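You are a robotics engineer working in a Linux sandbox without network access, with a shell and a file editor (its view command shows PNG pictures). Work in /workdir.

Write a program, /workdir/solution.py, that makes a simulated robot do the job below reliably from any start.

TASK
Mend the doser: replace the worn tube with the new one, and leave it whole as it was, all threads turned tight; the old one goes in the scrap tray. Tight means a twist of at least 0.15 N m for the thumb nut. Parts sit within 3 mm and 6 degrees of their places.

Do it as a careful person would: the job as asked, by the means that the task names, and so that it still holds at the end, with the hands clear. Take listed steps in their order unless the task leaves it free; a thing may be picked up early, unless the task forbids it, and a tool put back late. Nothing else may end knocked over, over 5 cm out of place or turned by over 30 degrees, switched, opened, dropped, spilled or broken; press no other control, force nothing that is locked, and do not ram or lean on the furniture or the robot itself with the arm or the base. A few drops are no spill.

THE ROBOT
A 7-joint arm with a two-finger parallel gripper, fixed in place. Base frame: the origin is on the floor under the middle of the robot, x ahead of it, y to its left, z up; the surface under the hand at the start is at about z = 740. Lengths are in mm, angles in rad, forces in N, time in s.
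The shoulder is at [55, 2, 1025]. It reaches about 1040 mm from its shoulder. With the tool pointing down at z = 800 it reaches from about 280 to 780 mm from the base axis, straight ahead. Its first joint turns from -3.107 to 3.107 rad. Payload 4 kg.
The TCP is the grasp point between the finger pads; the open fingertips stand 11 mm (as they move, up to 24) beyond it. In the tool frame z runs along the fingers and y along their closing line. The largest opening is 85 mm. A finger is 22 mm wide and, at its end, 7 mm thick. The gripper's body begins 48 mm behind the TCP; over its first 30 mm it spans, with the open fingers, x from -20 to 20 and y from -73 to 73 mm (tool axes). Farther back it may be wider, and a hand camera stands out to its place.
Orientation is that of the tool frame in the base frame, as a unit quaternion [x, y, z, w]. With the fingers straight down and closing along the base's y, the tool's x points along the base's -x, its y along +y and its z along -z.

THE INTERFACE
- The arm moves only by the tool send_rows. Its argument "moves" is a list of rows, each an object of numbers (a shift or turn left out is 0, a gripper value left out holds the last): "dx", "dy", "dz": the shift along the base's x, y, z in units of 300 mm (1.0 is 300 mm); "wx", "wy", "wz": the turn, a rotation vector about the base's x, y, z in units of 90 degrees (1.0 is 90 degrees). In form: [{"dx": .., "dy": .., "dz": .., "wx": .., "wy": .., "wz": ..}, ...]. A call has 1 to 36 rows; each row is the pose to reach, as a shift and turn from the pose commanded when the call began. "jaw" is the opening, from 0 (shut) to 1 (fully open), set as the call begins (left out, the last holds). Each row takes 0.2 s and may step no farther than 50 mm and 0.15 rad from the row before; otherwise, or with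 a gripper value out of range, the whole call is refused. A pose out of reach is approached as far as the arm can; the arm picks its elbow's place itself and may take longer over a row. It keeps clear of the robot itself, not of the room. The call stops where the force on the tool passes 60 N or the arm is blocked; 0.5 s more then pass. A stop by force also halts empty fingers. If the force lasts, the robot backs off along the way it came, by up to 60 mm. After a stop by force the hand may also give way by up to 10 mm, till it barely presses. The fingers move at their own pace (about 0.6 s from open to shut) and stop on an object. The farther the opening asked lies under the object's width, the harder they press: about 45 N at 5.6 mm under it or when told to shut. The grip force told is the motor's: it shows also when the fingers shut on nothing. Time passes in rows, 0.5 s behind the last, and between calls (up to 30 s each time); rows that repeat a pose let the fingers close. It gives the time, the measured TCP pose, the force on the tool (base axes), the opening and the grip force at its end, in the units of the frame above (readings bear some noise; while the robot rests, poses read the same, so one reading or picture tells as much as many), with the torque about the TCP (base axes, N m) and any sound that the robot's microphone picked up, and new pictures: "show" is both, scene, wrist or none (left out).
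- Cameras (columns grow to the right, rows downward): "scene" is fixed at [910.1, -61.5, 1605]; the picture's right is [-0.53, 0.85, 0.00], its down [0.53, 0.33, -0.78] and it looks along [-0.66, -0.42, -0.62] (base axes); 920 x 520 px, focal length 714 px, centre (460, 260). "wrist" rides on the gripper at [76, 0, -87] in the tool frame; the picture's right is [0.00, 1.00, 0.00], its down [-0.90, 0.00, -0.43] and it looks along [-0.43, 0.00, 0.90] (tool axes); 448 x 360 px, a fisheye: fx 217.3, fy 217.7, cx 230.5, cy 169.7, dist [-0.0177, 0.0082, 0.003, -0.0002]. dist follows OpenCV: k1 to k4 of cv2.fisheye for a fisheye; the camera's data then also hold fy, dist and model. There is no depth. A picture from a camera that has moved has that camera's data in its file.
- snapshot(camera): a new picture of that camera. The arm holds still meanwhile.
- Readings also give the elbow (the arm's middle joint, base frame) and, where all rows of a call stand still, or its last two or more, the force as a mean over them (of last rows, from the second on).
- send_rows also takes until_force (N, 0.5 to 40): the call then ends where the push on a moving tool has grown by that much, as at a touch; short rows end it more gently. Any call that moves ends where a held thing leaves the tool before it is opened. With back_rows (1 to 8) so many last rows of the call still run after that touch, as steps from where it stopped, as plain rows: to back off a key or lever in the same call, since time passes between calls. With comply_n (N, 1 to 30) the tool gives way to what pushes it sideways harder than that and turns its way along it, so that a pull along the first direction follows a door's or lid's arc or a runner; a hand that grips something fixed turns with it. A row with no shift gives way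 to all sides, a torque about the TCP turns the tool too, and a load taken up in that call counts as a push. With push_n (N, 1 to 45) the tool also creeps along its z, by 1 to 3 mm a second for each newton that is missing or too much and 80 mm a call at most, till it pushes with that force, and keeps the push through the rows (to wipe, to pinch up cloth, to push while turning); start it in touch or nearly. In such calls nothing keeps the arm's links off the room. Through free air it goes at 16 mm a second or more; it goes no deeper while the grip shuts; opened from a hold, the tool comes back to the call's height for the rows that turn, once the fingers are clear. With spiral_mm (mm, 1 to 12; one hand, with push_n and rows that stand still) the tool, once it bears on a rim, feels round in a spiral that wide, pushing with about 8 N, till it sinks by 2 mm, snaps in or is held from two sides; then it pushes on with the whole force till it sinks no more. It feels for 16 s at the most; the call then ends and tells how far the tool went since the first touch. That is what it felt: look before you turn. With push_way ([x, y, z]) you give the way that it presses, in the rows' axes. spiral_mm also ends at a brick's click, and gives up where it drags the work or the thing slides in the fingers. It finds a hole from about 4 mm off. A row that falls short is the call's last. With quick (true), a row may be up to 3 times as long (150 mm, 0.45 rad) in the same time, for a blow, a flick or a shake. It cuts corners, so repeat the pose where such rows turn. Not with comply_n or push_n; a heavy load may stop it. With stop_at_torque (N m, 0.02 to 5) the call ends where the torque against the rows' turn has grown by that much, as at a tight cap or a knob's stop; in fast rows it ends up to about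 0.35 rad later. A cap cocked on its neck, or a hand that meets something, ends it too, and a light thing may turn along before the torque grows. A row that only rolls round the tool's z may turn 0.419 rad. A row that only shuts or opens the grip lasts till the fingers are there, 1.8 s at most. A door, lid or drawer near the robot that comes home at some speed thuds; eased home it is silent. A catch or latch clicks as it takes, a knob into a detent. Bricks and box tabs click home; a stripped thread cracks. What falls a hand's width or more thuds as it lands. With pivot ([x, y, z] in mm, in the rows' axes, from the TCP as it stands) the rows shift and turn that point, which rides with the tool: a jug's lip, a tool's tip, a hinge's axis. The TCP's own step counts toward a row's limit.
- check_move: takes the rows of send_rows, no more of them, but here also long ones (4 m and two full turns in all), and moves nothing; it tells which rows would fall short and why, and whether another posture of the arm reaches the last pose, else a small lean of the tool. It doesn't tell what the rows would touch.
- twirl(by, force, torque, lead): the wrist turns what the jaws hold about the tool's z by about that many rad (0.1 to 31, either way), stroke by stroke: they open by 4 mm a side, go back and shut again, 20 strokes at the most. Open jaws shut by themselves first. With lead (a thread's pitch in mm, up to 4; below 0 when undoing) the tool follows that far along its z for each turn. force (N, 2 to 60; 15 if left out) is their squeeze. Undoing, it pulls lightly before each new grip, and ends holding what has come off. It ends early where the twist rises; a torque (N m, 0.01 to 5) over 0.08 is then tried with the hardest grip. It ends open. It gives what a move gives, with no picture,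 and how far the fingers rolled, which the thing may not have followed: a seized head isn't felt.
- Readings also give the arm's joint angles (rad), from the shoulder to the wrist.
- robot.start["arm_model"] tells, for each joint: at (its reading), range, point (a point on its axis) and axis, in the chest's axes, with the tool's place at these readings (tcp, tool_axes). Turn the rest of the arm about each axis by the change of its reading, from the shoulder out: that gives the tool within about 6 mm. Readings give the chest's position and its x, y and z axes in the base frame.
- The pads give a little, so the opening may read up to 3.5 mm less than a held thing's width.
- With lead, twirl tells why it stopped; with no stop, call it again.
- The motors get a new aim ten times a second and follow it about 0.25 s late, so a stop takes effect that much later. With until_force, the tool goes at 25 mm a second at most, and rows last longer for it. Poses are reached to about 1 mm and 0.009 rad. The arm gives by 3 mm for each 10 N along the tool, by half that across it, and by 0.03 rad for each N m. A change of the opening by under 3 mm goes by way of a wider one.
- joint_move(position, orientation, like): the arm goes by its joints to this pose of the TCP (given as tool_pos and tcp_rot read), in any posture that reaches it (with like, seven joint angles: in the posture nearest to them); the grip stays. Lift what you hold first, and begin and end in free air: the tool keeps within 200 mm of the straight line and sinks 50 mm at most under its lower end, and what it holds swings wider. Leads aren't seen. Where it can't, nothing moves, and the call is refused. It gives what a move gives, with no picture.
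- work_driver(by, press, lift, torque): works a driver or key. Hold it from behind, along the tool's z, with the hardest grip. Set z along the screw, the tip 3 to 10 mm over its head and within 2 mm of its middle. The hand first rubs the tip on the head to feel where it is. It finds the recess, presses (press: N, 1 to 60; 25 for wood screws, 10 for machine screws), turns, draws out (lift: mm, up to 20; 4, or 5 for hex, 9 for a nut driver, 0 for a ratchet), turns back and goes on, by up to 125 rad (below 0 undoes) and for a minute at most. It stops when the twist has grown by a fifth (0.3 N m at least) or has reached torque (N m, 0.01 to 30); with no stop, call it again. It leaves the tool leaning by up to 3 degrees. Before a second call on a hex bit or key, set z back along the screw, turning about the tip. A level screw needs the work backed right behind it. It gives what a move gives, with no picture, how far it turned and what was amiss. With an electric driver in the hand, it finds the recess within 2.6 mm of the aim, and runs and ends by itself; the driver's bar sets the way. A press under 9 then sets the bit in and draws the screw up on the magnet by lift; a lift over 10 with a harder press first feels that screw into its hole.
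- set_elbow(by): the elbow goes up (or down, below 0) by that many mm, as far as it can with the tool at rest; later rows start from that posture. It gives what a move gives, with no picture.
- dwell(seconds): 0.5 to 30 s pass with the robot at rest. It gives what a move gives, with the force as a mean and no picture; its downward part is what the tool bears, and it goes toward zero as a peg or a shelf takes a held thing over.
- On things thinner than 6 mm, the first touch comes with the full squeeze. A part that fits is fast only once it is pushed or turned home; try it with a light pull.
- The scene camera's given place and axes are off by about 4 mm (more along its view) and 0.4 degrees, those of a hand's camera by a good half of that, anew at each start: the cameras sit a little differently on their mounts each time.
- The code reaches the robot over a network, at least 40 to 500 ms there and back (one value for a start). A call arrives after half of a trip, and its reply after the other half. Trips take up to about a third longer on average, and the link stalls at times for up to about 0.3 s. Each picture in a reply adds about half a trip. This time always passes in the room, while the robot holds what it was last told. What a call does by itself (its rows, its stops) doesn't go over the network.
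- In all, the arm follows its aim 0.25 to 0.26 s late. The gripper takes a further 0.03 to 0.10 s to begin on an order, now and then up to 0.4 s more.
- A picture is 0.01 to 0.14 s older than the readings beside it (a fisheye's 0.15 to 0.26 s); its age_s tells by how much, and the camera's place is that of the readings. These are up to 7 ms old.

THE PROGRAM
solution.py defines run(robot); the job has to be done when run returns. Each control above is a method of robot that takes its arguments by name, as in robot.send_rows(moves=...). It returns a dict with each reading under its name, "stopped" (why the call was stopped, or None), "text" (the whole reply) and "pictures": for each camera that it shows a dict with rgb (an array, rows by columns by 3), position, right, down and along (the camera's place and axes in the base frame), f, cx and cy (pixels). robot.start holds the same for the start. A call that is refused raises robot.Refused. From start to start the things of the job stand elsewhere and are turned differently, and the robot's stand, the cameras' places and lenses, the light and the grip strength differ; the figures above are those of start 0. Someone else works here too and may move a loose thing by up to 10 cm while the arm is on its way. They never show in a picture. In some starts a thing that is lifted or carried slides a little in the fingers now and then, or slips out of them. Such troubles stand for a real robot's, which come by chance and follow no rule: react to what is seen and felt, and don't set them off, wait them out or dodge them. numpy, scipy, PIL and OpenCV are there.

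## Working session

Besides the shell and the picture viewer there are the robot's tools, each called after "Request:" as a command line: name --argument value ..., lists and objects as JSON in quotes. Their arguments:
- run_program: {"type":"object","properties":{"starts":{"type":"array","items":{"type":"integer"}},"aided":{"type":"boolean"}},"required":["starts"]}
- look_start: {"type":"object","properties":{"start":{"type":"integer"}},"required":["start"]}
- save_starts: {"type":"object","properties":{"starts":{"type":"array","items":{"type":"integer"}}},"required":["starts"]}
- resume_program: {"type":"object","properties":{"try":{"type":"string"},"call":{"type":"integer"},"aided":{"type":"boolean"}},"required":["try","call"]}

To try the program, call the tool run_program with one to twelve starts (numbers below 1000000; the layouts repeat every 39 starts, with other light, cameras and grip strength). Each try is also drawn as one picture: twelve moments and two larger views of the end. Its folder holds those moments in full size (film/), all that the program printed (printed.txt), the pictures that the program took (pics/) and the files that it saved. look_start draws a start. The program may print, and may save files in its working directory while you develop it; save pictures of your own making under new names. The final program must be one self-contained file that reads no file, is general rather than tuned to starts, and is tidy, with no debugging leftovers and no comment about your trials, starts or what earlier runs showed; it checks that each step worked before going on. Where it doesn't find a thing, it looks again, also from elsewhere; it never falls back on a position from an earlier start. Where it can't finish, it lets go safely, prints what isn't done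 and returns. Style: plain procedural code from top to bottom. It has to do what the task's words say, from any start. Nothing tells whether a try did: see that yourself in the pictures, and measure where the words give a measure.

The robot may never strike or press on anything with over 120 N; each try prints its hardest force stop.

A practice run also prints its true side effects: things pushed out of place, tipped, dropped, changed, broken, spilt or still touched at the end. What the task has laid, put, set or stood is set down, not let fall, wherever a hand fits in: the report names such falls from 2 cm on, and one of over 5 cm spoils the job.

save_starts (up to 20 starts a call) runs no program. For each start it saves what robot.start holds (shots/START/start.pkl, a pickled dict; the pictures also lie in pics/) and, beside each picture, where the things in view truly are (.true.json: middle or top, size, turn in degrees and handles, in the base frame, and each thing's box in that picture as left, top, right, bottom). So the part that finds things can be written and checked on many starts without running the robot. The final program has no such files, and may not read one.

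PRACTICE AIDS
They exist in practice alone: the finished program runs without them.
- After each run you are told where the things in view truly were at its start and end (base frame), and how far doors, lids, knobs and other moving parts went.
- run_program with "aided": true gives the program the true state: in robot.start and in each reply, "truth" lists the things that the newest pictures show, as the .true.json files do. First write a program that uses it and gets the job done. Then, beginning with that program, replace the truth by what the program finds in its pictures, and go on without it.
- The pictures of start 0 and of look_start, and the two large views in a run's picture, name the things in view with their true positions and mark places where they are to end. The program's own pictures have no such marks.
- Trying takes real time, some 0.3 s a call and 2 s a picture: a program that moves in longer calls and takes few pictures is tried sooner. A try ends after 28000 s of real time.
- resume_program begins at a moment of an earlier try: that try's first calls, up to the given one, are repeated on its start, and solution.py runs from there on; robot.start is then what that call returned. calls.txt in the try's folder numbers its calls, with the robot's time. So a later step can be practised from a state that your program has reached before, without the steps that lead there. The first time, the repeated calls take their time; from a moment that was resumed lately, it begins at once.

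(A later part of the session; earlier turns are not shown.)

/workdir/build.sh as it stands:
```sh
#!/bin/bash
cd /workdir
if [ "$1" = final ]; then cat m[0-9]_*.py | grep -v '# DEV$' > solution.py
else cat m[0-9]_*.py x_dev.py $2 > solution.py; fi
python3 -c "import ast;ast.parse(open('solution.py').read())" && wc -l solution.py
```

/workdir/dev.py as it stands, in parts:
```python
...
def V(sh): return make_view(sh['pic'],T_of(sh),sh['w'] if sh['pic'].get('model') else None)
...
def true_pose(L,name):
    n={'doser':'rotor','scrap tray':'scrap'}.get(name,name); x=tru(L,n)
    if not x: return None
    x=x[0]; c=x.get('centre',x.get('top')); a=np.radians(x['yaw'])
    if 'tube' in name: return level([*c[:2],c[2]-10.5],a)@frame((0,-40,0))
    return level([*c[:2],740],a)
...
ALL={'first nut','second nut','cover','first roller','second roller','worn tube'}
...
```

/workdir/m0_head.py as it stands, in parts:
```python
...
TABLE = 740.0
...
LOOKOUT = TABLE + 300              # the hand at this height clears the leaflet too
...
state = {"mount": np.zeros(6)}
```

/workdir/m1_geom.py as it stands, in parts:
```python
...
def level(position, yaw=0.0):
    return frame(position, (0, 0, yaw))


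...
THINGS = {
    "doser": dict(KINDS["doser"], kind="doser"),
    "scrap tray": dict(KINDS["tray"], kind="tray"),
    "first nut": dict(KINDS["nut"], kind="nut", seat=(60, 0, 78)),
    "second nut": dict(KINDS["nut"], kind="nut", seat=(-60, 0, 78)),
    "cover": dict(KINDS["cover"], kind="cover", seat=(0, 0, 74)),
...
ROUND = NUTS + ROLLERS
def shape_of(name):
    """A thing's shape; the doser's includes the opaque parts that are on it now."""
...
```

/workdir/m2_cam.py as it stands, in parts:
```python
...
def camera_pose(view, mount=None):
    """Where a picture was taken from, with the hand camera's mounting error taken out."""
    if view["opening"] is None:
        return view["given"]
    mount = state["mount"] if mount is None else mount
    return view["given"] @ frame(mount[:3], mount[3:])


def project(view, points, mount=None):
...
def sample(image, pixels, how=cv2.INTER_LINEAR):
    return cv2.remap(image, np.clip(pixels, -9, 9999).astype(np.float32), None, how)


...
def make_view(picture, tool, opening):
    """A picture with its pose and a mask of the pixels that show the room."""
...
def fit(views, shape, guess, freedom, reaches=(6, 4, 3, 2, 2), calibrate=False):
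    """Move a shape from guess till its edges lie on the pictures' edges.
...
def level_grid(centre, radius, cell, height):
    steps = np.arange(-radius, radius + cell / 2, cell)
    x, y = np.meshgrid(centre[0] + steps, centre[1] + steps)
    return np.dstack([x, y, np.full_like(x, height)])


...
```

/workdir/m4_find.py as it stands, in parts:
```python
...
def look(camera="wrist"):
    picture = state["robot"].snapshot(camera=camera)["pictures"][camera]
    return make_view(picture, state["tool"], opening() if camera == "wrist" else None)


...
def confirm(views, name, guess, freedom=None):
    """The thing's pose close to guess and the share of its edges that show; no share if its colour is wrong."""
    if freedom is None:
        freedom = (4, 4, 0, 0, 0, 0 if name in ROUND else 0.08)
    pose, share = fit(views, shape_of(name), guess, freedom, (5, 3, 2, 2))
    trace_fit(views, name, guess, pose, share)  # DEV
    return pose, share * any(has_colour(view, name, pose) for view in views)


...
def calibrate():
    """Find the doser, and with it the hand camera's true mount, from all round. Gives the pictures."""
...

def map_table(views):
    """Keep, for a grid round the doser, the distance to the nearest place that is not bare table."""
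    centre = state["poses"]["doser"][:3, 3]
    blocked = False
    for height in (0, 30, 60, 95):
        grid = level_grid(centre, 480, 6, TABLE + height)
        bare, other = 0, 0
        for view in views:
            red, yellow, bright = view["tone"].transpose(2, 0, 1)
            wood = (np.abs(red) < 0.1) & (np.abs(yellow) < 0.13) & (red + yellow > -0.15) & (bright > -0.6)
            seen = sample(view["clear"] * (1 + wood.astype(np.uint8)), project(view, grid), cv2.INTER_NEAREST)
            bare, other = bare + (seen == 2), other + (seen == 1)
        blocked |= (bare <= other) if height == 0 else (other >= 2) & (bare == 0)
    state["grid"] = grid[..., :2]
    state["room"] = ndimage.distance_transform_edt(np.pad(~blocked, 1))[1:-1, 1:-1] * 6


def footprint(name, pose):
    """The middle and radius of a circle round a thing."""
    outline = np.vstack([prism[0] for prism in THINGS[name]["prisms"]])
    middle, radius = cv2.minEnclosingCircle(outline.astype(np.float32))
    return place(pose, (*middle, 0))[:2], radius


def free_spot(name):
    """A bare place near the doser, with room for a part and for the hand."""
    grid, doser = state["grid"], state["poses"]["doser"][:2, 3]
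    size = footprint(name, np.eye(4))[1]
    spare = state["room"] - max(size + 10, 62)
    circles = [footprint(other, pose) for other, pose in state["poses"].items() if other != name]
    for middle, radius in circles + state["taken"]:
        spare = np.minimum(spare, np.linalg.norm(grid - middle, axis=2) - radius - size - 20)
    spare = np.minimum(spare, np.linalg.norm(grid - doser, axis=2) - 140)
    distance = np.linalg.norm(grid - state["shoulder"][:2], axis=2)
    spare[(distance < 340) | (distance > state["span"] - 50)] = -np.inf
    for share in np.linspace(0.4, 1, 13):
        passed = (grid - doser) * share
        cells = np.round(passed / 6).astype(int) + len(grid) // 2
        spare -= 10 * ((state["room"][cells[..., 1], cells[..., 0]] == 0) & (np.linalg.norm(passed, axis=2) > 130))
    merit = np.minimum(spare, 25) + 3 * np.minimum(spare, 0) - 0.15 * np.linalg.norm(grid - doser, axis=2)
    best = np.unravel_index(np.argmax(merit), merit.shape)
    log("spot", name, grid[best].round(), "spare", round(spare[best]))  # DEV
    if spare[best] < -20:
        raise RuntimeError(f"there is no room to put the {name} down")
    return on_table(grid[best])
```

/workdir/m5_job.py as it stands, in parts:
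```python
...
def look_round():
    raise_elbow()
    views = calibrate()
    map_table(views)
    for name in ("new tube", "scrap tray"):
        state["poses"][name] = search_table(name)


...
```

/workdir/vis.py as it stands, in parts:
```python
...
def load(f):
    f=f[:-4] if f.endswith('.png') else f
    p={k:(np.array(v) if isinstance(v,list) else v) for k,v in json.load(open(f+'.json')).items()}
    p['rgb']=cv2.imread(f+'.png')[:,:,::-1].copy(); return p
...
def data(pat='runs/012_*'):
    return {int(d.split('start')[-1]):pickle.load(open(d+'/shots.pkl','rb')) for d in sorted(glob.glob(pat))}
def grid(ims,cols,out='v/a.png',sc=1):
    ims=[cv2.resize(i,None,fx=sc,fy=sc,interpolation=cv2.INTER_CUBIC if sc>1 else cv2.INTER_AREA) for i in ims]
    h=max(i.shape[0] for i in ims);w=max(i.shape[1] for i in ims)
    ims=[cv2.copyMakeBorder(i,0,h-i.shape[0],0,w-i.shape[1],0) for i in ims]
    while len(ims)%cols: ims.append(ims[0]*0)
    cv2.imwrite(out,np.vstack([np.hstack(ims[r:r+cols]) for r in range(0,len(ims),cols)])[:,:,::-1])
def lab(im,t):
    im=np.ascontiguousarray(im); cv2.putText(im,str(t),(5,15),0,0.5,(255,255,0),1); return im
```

```bash
cd /workdir; cut -c1-170 runs/013_start0/log.txt | sed -n '1,30p'; echo ...; cut -c1-170 runs/013_start0/log.txt | sed -n '/STEP 0/,/STEP 1/p;/STEP 5/,$p' | head -90; tail -1 runs/013_start0/log.txt
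```

```text
1 look_round/raise_elbow t1 [-89.2, -364.6, 1099.6] F [-1  0  0] w 85.2 q3 0.0 q7 -1.2  
2 look_round/calibrate/search_table/look scene
     fit doser 0.81 [  61.1 -651.8  740. ] d [-0.4 -1.2  0. ] [0.  0.  2.9]  err [6.1 2.2 0. ] yaw -0.1 tilt 0
     fit doser 0.49 [  84.6 -641.3  740. ] d [-0.1  0.5  0. ] [0.  0.  1.8]  err [29.6 12.7  0. ] yaw 106.8 tilt 0
3 look_round/calibrate/survey/travel t19 [60.5, -569.0, 1040.2] F [-1  0 -1] w 85.2 q3 0.0 q7 -1.7  
4 look_round/calibrate/survey/look wrist
5 look_round/calibrate/survey/travel t24 [61.0, -570.7, 1040.4] F [-1  0  0] w 85.2 q3 -0.4 q7 -0.1  
6 look_round/calibrate/survey/look wrist
7 look_round/calibrate/survey/travel t29 [60.9, -569.8, 1040.7] F [0 0 0] w 85.2 q3 -0.7 q7 1.5  
8 look_round/calibrate/survey/look wrist
     fit doser 0.78 [  55.7 -651.3  740. ] d [-0.2 -0.   0. ] [0.  0.  2.8]  err [0.7 2.7 0. ] yaw -0.2 tilt 0
     fit doser 0.65 [  57.1 -652.9  740. ] d [-0.5 -0.2  0. ] [ 0.   0.  -3.1]  err [2.1 1.1 0. ] yaw -0.1 tilt 0
     fit doser 0.74 [  55.5 -654.2  740. ] d [-0.2  0.1  0. ] [ 0.   0.  -3.1]  err [ 0.5 -0.2  0. ] yaw -0.1 tilt 0
     fit doser 0.41 [  65.  -635.5  740. ] d [ 0.8 -0.8  0. ] [ 0.   0.  -2.4]  err [10.  18.5  0. ] yaw -179.4 tilt 0
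9 look_round/calibrate/travel t35 [55.0, -654.2, 875.8] F [0 0 1] w 85.2 q3 -0.6 q7 1.5  
10 look_round/calibrate/look wrist
11 look_round/calibrate/travel t40 [55.6, -651.1, 874.9] F [0 0 0] w 85.2 q3 -0.3 q7 -0.1  
12 look_round/calibrate/look wrist
13 look_round/calibrate/travel t45 [56.1, -651.1, 875.1] F [0 1 0] w 85.2 q3 0.0 q7 -1.7  
14 look_round/calibrate/look wrist
calibrated [ 0.9024  0.103  -1.1032 -0.0008  0.0011  0.0021] [0.75 0.68 0.8  0.72 0.74 0.69]
15 look_round/search_table/look scene
     fit new tube 0.98 [-156.9 -584.1  740. ] d [ 0.3 -0.5  0. ] [0.  0.  0.6]  err [ 0.8 -1.1 -3.5] yaw -0.4 tilt 0
     fit new tube 0.49 [ -92.1 -613.2  740. ] d [-4.9 -3.4  0. ] [ 0.   0.  -2.9]  err [19.6 -5.6 -3.5] yaw -81.9 tilt 0
     fit new tube 0.49 [-127.8  -35.   740. ] d [0.2 3.4 0. ] [ 0.   0.  -0.6]  err [ 20.7 547.   -3.5] yaw -13.6 tilt 0
16 look_round/search_table/look scene
     fit scrap tray 0.91 [ 355.6 -651.9  740. ] d [-3.2 -1.3  0. ] [ 0.   0.  -1.4]  err [4.6 1.1 0. ] yaw -179.4 tilt None
     fit scrap tray 0.78 [ 366.7 -626.6  740. ] d [-3.7  0.7  0. ] [ 0.   0.  -1.4]  err [15.7 26.4  0. ] yaw -179.4 tilt None
== STEP 0 first nut park after call 16
17 pick/reach_for/set_jaw t53 [56.1, -651.1, 875.0] F [-1  0  0] w 40.3 q3 0.0 q7 -1.7  
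...
== STEP 0 first nut park after call 16
17 pick/reach_for/set_jaw t53 [56.1, -651.1, 875.0] F [-1  0  0] w 40.3 q3 0.0 q7 -1.7  
18 pick/reach_for/approach/travel t55 [1.2, -625.1, 882.2] F [0 1 1] w 40.3 q3 0.0 q7 -1.8  
19 pick/reach_for/approach/look wrist
     fit doser 0.71 [  55.7 -653.5  740. ] d [ 0.  -0.4  0. ] [ 0.  0. -0.]  err [0.7 0.5 0. ] yaw -0.3 tilt 0
     fit first nut 0.79 [   2.3 -625.9  818. ] d [-0. -0.  0.] [0. 0. 0.]  err [0.3 0.1 0. ] yaw 0.0 tilt 0
20 pick/reach_for/settle t58 [2.6, -625.6, 866.4] F [0 0 0] w 40.3 q3 0.0 q7 -1.8  
21 pick/reach_for/settle t59 [2.6, -625.7, 866.8] F [ 0  0 -1] w 40.3 q3 0.0 q7 -1.8  
22 pick/reach_for/lower t62 [2.7, -626.4, 844.3] F [0 0 0] w 40.3 q3 0.0 q7 -1.8  
23 pick/set_jaw t63 [2.7, -626.7, 844.8] F [ 0 -1  1] w 24.8 q3 0.0 q7 -1.8  
24 pick/twirl t127 [2.0, -625.9, 847.4] F [0 1 0] w 36.9 q3 -0.6 q7 3.0  ['fingers rolled: -14.486', 'strokes: 5']
25 pick/twirl t197 [1.5, -626.6, 848.9] F [-1  0  1] w 36.9 q3 -0.4 q7 2.9  ['fingers rolled: -12.392', 'strokes: 5']
26 pick/twirl t264 [1.4, -626.0, 855.4] F [ 0  1 -1] w 24.0 q3 -0.4 q7 2.9 it has come off its thread and is still held ['fingers rolled: -12.566', 'strokes: 5']
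27 pick t266 [1.5, -625.5, 870.1] F [1 0 0] w 24.0 q3 -0.4 q7 2.9  
spot first nut [ 152. -509.] spare 27
28 park/set_down/travel t272 [151.4, -508.7, 795.7] F [ 0  0 -1] w 24.0 q3 0.3 q7 0.2  
29 park/set_down/lower t274 [151.4, -508.2, 774.3] F [ 0  0 -1] w 24.0 q3 0.3 q7 0.2  
30 park/set_down/lower t278 [151.4, -508.2, 767.1] F [0 0 0] w 24.0 q3 0.3 q7 0.2 stopped in row 12: force 
31 park/set_down/let_go/set_jaw t279 [151.4, -508.2, 767.1] F [0 1 0] w 39.9 q3 0.3 q7 0.2  
32 park/set_down/let_go t281 [151.5, -508.9, 796.7] F [ 0  0 -1] w 39.9 q3 0.3 q7 0.2  
33 park/set_down/look wrist
     fit first nut 0.99 [ 151.9 -507.6  740. ] d [0.3 1.5 0. ] [0. 0. 0.]  err [0.9 0.4 0. ] yaw 0.0 tilt 0
== STEP 1 second nut park after call 33
== STEP 5 worn tube scrap after call 100
101 pick/reach_for/set_jaw t608 [217.5, -490.4, 803.1] F [-1  0  0] w 28.3 q3 0.3 q7 0.2  
102 pick/reach_for/approach/travel t612 [81.1, -602.1, 856.3] F [-1  1  0] w 28.3 q3 0.1 q7 1.1  
103 pick/reach_for/approach/look wrist
     fit doser 0.69 [  55.1 -653.3  740. ] d [-0.2  0.   0. ] [ 0.   0.  -0.2]  err [ 0.1 -0.3  0. ] yaw -0.0 tilt 0
     fit worn tube 0.58 [  81.  -601.1  790. ] d [-0.5  0.5  0. ] [0. 0. 0.]  err [-0.2  2.2  0.5] yaw -0.0 tilt 0
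104 pick/reach_for/settle t614 [80.8, -600.3, 839.5] F [ 0 -1  0] w 28.3 q3 0.1 q7 1.1  
105 pick/reach_for/settle t615 [81.3, -601.5, 840.0] F [0 0 0] w 28.3 q3 0.1 q7 1.1  
106 pick/reach_for/settle t616 [81.1, -600.7, 839.8] F [1 0 0] w 28.3 q3 0.1 q7 1.1  
107 pick/reach_for/lower t620 [81.0, -600.7, 819.0] F [-1  1  0] w 28.3 q3 0.1 q7 1.1  
108 pick/set_jaw t621 [81.0, -600.9, 819.0] F [ 0 -2  1] w 12.0 q3 0.1 q7 1.1  
109 pick t623 [81.3, -600.4, 847.6] F [0 0 0] w 12.0 q3 0.1 q7 1.1  
110 scrap/approach/travel t627 [355.1, -610.6, 881.2] F [-1  0  0] w 12.0 q3 0.0 q7 1.1  
111 scrap/approach/look wrist
     fit scrap tray 0.72 [ 352.3 -653.7  740. ] d [-3.2 -1.8  0. ] [ 0.   0.  -0.5]  err [ 1.3 -0.7  0. ] yaw -179.9 tilt None
112 scrap/set_down/travel t630 [353.2, -614.7, 803.3] F [ 0  0 -1] w 12.0 q3 0.0 q7 1.1  
113 scrap/set_down/lower t632 [354.1, -614.9, 779.7] F [0 1 1] w 12.0 q3 0.0 q7 1.1  
114 scrap/set_down/lower t635 [353.9, -614.1, 773.1] F [ 0 -1  0] w 12.0 q3 0.0 q7 1.1 stopped in row 9: force 
115 scrap/set_down/let_go/set_jaw t636 [353.8, -614.0, 773.0] F [-1  1  0] w 27.7 q3 0.0 q7 1.1  
116 scrap/set_down/let_go t638 [355.0, -614.2, 802.2] F [0 0 0] w 27.7 q3 0.0 q7 1.1  
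117 scrap/set_down/look wrist
     fit worn tube 0.71 [ 355.  -613.9  744. ] d [ 1.3 -0.2  0. ] [0.  0.  0.8]  err [1.2 1.1 0.5] yaw 0.9 tilt 0
== STEP 6 new tube install after call 117
118 pick/reach_for/set_jaw t640 [355.0, -614.3, 802.3] F [ 0  0 -1] w 27.7 q3 0.0 q7 1.1  
119 pick/reach_for/approach/travel t646 [-158.8, -583.5, 806.4] F [0 0 0] w 27.7 q3 0.6 q7 -0.7  
120 pick/reach_for/approach/look wrist
     fit new tube 0.59 [-155.  -581.6  740. ] d [1.9 2.5 0. ] [ 0.   0.  -0.3]  err [ 2.5  1.3 -3.5] yaw -0.7 tilt 0
     fit new tube 0.59 [-155.  -581.6  740. ] d [-1.1 -0.5  0. ] [0.  0.  0.3]  err [ 2.5  1.4 -3.5] yaw -0.7 tilt 0
121 pick/reach_for/approach/find_again/search_table/look scene
     fit new tube 0.95 [-157.1 -584.2  740. ] d [ 0.1 -0.7  0. ] [0.  0.  0.7]  err [ 0.7 -1.2 -3.5] yaw -0.3 tilt 0
     fit new tube 0.45 [ -13.  -620.2  740. ] d [1.3 1.2 0. ] [0.  0.  1.6]  err [173.  -13.4  -3.5] yaw 54.6 tilt 0
     fit new tube 0.41 [  35.6 -642.3  740. ] d [ 0.4 -3.4  0. ] [ 0.   0.  -2.8]  err [163.  -54.   -3.5] yaw -45.8 tilt 0
122 pick/reach_for/approach/travel t655 [-156.7, -585.8, 805.3] F [-1  0  0] w 27.7 q3 0.6 q7 -0.7  
123 pick/reach_for/approach/look wrist
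     fit new tube 0.57 [-155.  -581.5  740. ] d [2.1 2.7 0. ] [ 0.   0.  -0.4]  err [ 2.5  1.4 -3.5] yaw -0.7 tilt 0
     fit new tube 0.57 [-155.  -581.5  740. ] d [-0.9 -0.3  0. ] [0.  0.  0.3]  err [ 2.6  1.4 -3.5] yaw -0.7 tilt 0
     fit new tube 0.42 [-103.5 -596.8  740. ] d [-0.4  2.4  0. ] [0.  0.  1.3] COLOUR [-0.26 -0.4  -0.19] err [19.4 -5.1 -3.5] yaw -53.7 tilt 0
124 pick/reach_for/approach/find_again/search_table/look scene
     fit new tube 0.96 [-156.9 -584.1  740. ] d [ 0.3 -0.6  0. ] [0.  0.  0.5]  err [ 0.8 -1.1 -3.5] yaw -0.5 tilt 0
     fit new tube 0.41 [  36.4 -642.2  740. ] d [ 1.2 -3.3  0. ] [ 0.   0.  -3.8]  err [163.2 -53.4  -3.5] yaw -46.8 tilt 0
     fit new tube 0.48 [ -89.8 -620.2  740. ] d [-2.5 -4.6  0. ] [ 0.   0.  -5.2]  err [20.2 -7.1 -3.5] yaw -90.2 tilt 0
125 pick/reach_for/approach/travel t664 [-157.2, -585.9, 805.0] F [ 1 -1 -1] w 27.7 q3 0.6 q7 -0.7  
126 pick/reach_for/approach/look wrist
     fit new tube 0.60 [-155.  -581.5  740. ] d [1.9 2.6 0. ] [ 0.   0.  -0.1]  err [ 2.6  1.4 -3.5] yaw -0.6 tilt 0
     fit new tube 0.60 [-155.  -581.5  740. ] d [-1.1 -0.4  0. ] [0.  0.  0.4]  err [ 2.6  1.4 -3.5] yaw -0.6 tilt 0
     fit new tube 0.46 [-103.7 -596.5  740. ] d [-0.8  2.6  0. ] [0.  0.  1.7]  err [19.4 -5.  -3.5] yaw -53.3 tilt 0
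127 pick/reach_for/approach/find_again/search_table/look scene
     fit new tube 0.96 [-156.8 -584.1  740. ] d [ 0.4 -0.5  0. ] [0.  0.  0.4]  err [ 0.8 -1.1 -3.5] yaw -0.6 tilt 0
     fit new tube 0.63 [ -94.2 -612.4  740. ] d [-4.   0.3  0. ] [0.  0.  4.9] COLOUR [-0.22 -0.29 -0.34] err [19.8 -9.7 -3.5] yaw -74.1 tilt 0
128 pick/reach_for/approach/travel t672 [-157.4, -581.7, 804.8] F [ 0 -1  1] w 27.7 q3 0.6 q7 -0.7  
129 pick/reach_for/approach/look wrist
     fit new tube 0.60 [-155.3 -581.7  740. ] d [1.5 2.3 0. ] [0. 0. 0.]  err [ 2.3  1.2 -3.5] yaw -0.5 tilt 0
     fit new tube 0.60 [-155.3 -581.7  740. ] d [-1.5  0.8  0. ] [0.  0.  0.5]  err [ 2.3  1.2 -3.5] yaw -0.5 tilt 0
130 pick/reach_for/approach/find_again/search_table/look scene
     fit new tube 0.42 [  35.9 -642.6  740. ] d [ 0.7 -3.7  0. ] [ 0.   0.  -3.6]  err [162.8 -53.9  -3.5] yaw -46.6 tilt 0
     fit new tube 0.48 [ -89.9 -620.3  740. ] d [-2.6 -4.8  0. ] [ 0.   0.  -5.5]  err [20.1 -7.  -3.5] yaw -90.5 tilt 0
131 pick/reach_for/approach/find_again/search_table/set_jaw t679 [-157.4, -581.9, 805.2] F [-1  0 -1] w 85.1 q3 0.6 q7 -0.7  
132 pick/reach_for/approach/find_again/search_table/survey/travel t683 [0.3, -566.7, 1042.1] F [0 0 0] w 85.1 q3 0.8 q7 -1.5  
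133 pick/reach_for/approach/find_again/search_table/survey/look wrist
134 pick/reach_for/approach/find_again/search_table/survey/travel t688 [-1.5, -567.0, 1039.5] F [ 0  0 -1] w 85.1 q3 0.4 q7 0.1  
135 pick/reach_for/approach/find_again/search_table/survey/look wrist
136 pick/reach_for/approach/find_again/search_table/survey/travel t693 [-0.4, -566.4, 1040.6] F [ 0  0 -1] w 85.1 q3 0.0 q7 1.8  
137 pick/reach_for/approach/find_again/search_table/survey/look wrist
138 pick/reach_for/approach/find_again/search_table/look scene
     fit new tube 0.98 [-157.  -582.7  740. ] d [0.4 0.  0. ] [0.  0.  0.6]  err [ 0.8  0.3 -3.5] yaw -0.4 tilt 0
     fit new tube 0.54 [  94.1 -622.1  740. ] d [-4.2 -0.1  0. ] [0.  0.  2.4]  err [224.6 -35.6  -3.5] yaw -40.6 tilt 0
139 pick/reach_for/approach/travel t704 [-155.7, -583.3, 804.1] F [0 1 0] w 85.1 q3 0.6 q7 -0.7  
real 715
```

```bash
cd /workdir && grep -h spot runs/013_start*/log.txt | tr '\n' ';'; cat >> dev.py <<'E'
def S(run): return {s['n']:s for s in pickle.load(open(glob.glob('runs/'+run)[0]+'/shots.pkl','rb'))}
def restore(sh): state.update(pickle.loads(pickle.dumps(sh['st']))); return V(sh)
def gam(v): return (255*(v['colour']/255)**0.7).astype(np.uint8)
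E
cat > t12.py <<'E'
from dev import *
ims=[]
for r in ('013_start1','013_start2','013_start3'):
    s=S(r); cal=[x for x in s.values() if 'calibrate' in x['who'] and x['pic'].get('model')]
    state['mount']=np.zeros(6); vs=[V(x) for x in cal]
    nxt=[x for x in s.values() if 'pick' in x['who']][0]; restore(nxt)
    map_table(vs)
    g=level_grid(state['poses']['doser'][:3,3],480,2,740)
    for v in vs[:3]:
        px=project(v,g); ims.append(sample(v['rgb'],px)*sample(v['clear'],px,0)[...,None])
    ims.append(cv2.resize(np.dstack([np.clip(state['room']*2+60*(state['room']>0),0,255)]*3).astype(np.uint8),(481,481),interpolation=0))
grid(ims,4,sc=0.8)
E
python3 t12.py
```

```text
spot first nut [ 152. -509.] spare 27;spot second nut [  86. -473.] spare 27;spot cover [ -34. -443.] spare 6;spot first roller [ 146. -437.] spare 25;spot second roller [ 218. -491.] spare 22;spot first nut [ 175. -427.] spare 25;spot second nut [ -65. -529.] spare 25;spot cover [-239. -547.] spare 27;spot first roller [ 289. -475.] spare 27;spot second roller [ 235. -445.] spare 17;spot first nut [  45. -449.] spare 27;spot second nut [  99. -407.] spare 19;spot cover [ 165. -335.] spare -23;    spot = free_spot(name);  File "solution.py", line 685, in free_spot;spot first nut [ 318. -476.] spare 25;spot second nut [ 210. -656.] spare 16;spot cover [-240. -452.] spare 17;spot first roller [  -6. -410.] spare 19;spot second roller [ 168. -326.] spare 14;
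```

View /workdir/v/a.png

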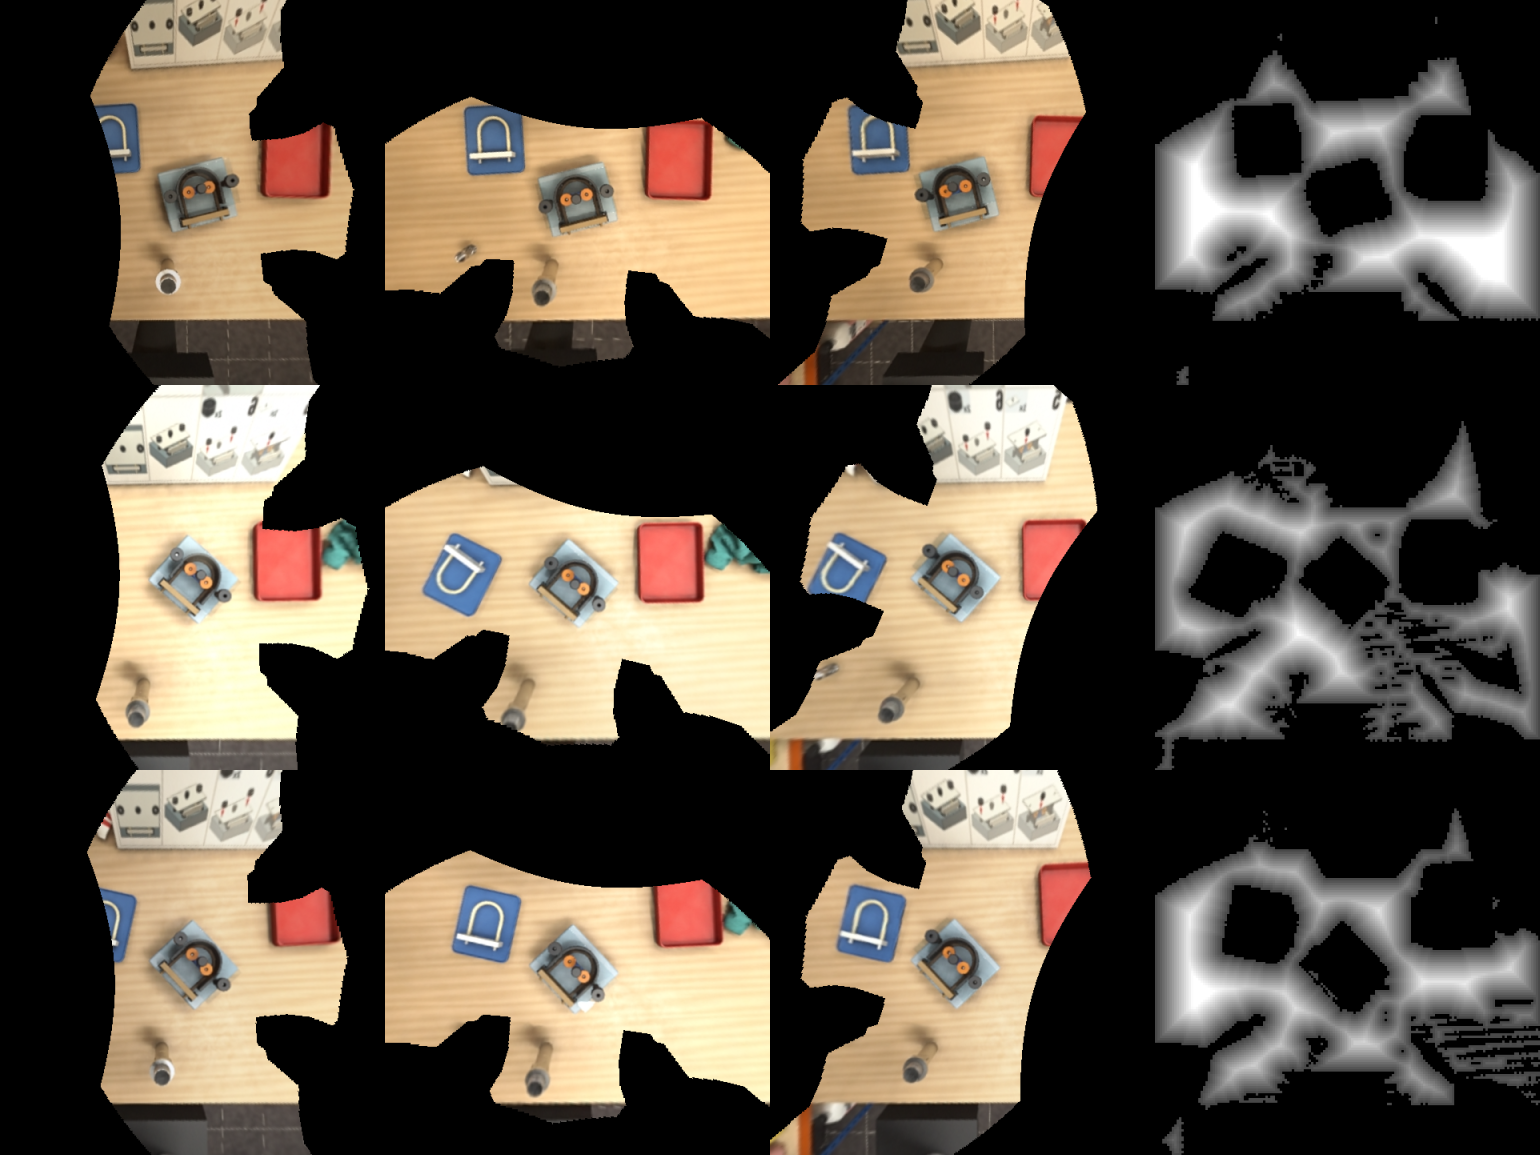

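```bash
cd /workdir && python3 - <<'E'
s=open('m4_find.py').read()
a=s.index('def map_table'); b=s.index('def footprint')
s=s[:a]+'''def bare_wood(view):
    """For each pixel: 0 where the room is hidden, 2 where it shows wood, if overexposed too, and 1 otherwise."""
    red, yellow, bright = view["tone"].transpose(2, 0, 1)
    wood = (np.abs(red) < 0.1) & (np.abs(yellow) < 0.13) & (red + yellow > -0.15) & (bright > -0.6)
    red, green, blue = cv2.GaussianBlur(view["colour"], (0, 0), 0.8).transpose(2, 0, 1)
    return view["clear"] * (1 + (wood | (red > 245) & (green > 215) & (green > blue + 10)).astype(np.uint8))


def map_table(views, scenes):
    """Keep, for a grid round the doser, the distance to the nearest place that is not bare table."""
    centre = state["poses"]["doser"][:3, 3]
    blocked = False
    for height in (0, 30, 60, 95):
        grid = level_grid(centre, 540, 6, TABLE + height)
        seen = np.array([sample(bare_wood(view), project(view, grid), cv2.INTER_NEAREST) for view in views + scenes])
        bare, other = (seen[:len(views)] == 2).sum(0), (seen[:len(views)] == 1).sum(0)
        if height == 0:
            blocked = np.where(bare + other, bare <= other, (seen != 2).all(0))
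        else:
            blocked |= (other >= 2) & (bare == 0)
    state["grid"] = grid[..., :2]
    state["room"] = ndimage.distance_transform_edt(np.pad(~blocked, 1))[1:-1, 1:-1] * 6


'''.replace("    blocked = False\n","")+s[b:]
s=s.replace('''    for middle, radius in circles + state["taken"]:''','''    if name != "cover" and "cover" in state["fitted"]:
        circles.append(footprint("cover", level(free_spot("cover"))))
    for middle, radius in circles + state["taken"]:''')
s=s.replace('''        freedom = (4, 4, 0, 0, 0, 0 if name in ROUND else 0.08)
''','''        freedom = (4, 4, 0, 0, 0, 0 if name in ROUND else 0.08)
        if THINGS[name]["kind"] == "tube" and camera_pose(views[0])[2, 3] < LOOKOUT:
            freedom = (4, 4, 3, 0.02, 0.02, 0.08)
''')
open('m4_find.py','w').write(s)
s=open('m5_job.py').read()
s=s.replace('''    views = calibrate()
    map_table(views)
''','''    first = look("scene")
    map_table(calibrate(), [first, look("scene")])
''')
open('m5_job.py','w').write(s)
E
cat > t9.py <<'E'
from dev import *
D=data(); ims=[]
M=pickle.load(open('cal012.pkl','rb')) if os.path.exists('cal012.pkl') else {}
def sets():
  for s,d in D.items():
    state['mount']=np.zeros(6); L=d['start']['truth']+d['shots'][1]['truth']+d['shots'][0]['truth']
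    vs=[V(d['shots'][k]) for k in (0,1,2,4,5,6)]
    if s not in M: M[s]=(fit(vs,shape_of('doser'),true_pose(L,'doser'),(5,5,0,0,0,.1),(10,8,6,4,3,2,2),True)[0],state['mount'])
    p,state['mount']=M[s]
    yield s,L,p,vs,[make_view(d['start']['pictures']['scene'],None,None),V(d['shots'][3])]
  for k in range(4):
    s=S('013_start%d'%k); cal=[x for x in s.values() if 'calibrate' in x['who'] and x['pic'].get('model')]
    state['mount']=np.zeros(6); vs=[V(x) for x in cal]; restore([x for x in s.values() if 'pick' in x['who']][0])
    sc=[x for x in s.values() if not x['pic'].get('model')][:2]
    yield k,sc[0]['truth']+cal[1]['truth'],state['poses']['doser'],vs,[V(x) for x in sc]
for s,L,p,vs,sc in sets():
    state['poses']={'doser':p,'new tube':true_pose(L,'new tube'),'scrap tray':true_pose(L,'scrap tray')}; map_table(vs,sc); state['fitted']=set(ALL)
    im=np.dstack([np.clip(state['room']*2+60*(state['room']>0),0,255)]*3).astype(np.uint8); im=cv2.resize(im,None,fx=2,fy=2,interpolation=0)
    px=lambda x:tuple(np.round((np.array(x[:2])-p[:2,3])/3+181).astype(int))
    for n in ('first nut','second nut','cover','first roller','second roller','new tube'):
        state['fitted'].discard(n)
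        try: x=free_spot(n)
        except RuntimeError as e: print(s,e); continue
        state['poses'][n]=level(x); cv2.circle(im,px(x),int(footprint(n,np.eye(4))[1]/3),(0,200,0) if n!='new tube' else (0,120,255),2)
    for x in L:
        if x['name'] in('pump barrel','pump spring'): cv2.circle(im,px(x['centre']),int(x['size'][0]/6),(255,0,0),2)
    cv2.circle(im,px((60,0)),685//3,(255,255,0),1);cv2.circle(im,px((60,0)),340//3,(255,255,0),1)
    ims.append(lab(im,s)); state['fitted']=set(ALL)
pickle.dump(M,open('cal012.pkl','wb'))
grid(ims,6,sc=0.8)
E
python3 t9.py
```

```text
71 there is no room to put the new tube down
```

View /workdir/v/a.png

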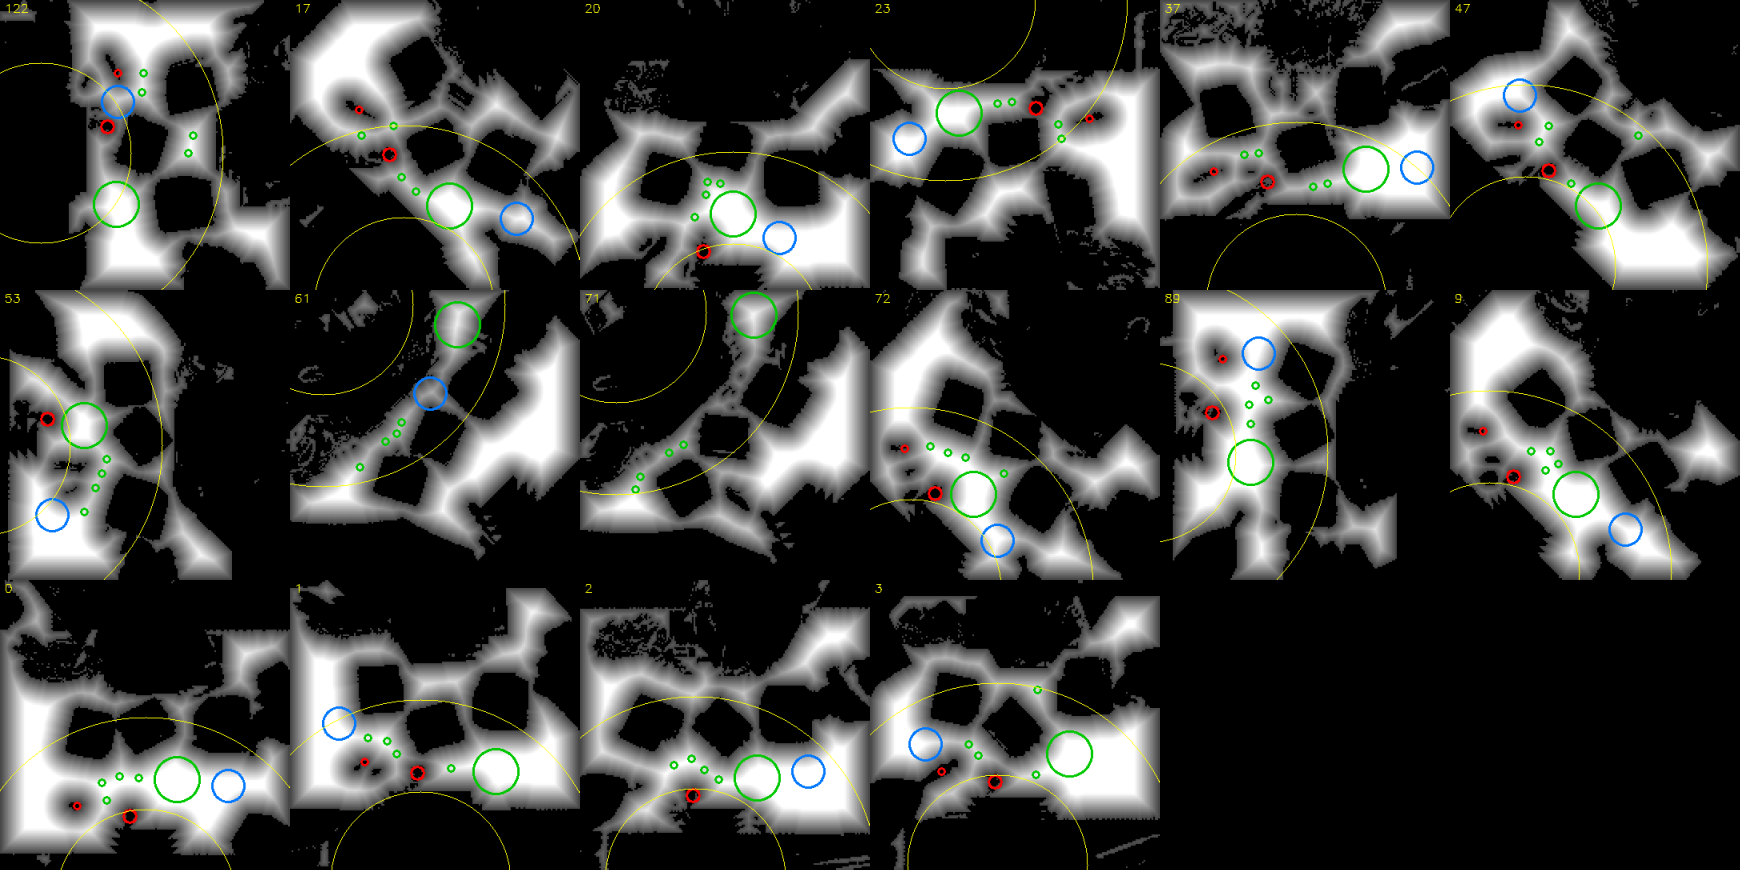

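```bash
cd /workdir && echo "RESUME=('runs/013_start0',117)" > r.py && ./build.sh dev r.py && sed -n 116,119p runs/013_start0/calls.txt
```

```text
1018 solution.py
116 637.7 s send_rows
117 638.1 s snapshot
118 639.5 s send_rows
119 646.5 s send_rows
```

Request:
resume_program --try "runs/013_start0" --call 117 --aided true

```text
start 0: the program ran to its end; ended at 1238 s after 126 calls; force stops 0; side effects: none; picture: runs/014_start0/film.png
truly, at the start (base frame, mm): doser middle [59.0, -646.0, 784.0], turned 153.0 degrees; new tube middle [-149.0, -622.0, 754.0], turned -167.0 degrees; rotor middle [55.0, -654.0, 800.0], turned 153.0 degrees; pump cover middle [55.0, -654.0, 826.0], turned 153.0 degrees; roller middle [74.0, -663.0, 802.0], turned 153.0 degrees; roller middle [36.0, -644.0, 802.0], turned 153.0 degrees; thumb nut middle [108.0, -681.0, 827.0], turned 153.0 degrees; thumb nut middle [2.0, -626.0, 827.0], turned 153.0 degrees; worn tube middle [63.0, -638.0, 800.0], turned 153.0 degrees; scrap top [351.0, -653.0, 744.0], turned 178.0 degrees; pump barrel middle [0.0, -310.0, 791.0], turned -173.0 degrees; pump spring middle [-200.0, -350.0, 758.0], turned -168.0 degrees; blue spares tray middle [-149.0, -621.0, 744.0], turned -167.0 degrees
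truly, at the end (base frame, mm): doser middle [60.0, -646.0, 784.0], turned 153.0 degrees; new tube middle [63.0, -638.0, 800.0], turned 153.0 degrees; rotor middle [55.0, -654.0, 800.0], turned 153.0 degrees; pump cover middle [56.0, -653.0, 826.0], turned 153.0 degrees; roller middle [73.0, -664.0, 802.0], turned 151.0 degrees; roller middle [37.0, -645.0, 802.0], turned 153.0 degrees; thumb nut middle [109.0, -681.0, 827.0], turned 157.0 degrees; thumb nut middle [2.0, -627.0, 827.0], turned -150.0 degrees; worn tube middle [353.0, -655.0, 754.0], turned 178.0 degrees; scrap top [350.0, -653.0, 744.0], turned 178.0 degrees; doser leaflet middle [128.0, -900.0, 873.0], turned -177.0 degrees; scrap tray middle [350.0, -653.0, 752.0], turned 178.0 degrees; blue spares tray middle [-149.0, -621.0, 744.0], turned -167.0 degrees; pump barrel middle [0.0, -310.0, 791.0], turned -173.0 degrees; glass cloth middle [-257.0, -877.0, 767.0], its own corners [[-300.0, -839.0, 741.0], [-386.0, -848.0, 746.0], [-285.0, -912.0, 741.0], [-140.0, -822.0, 751.0]], 17% lying open
```

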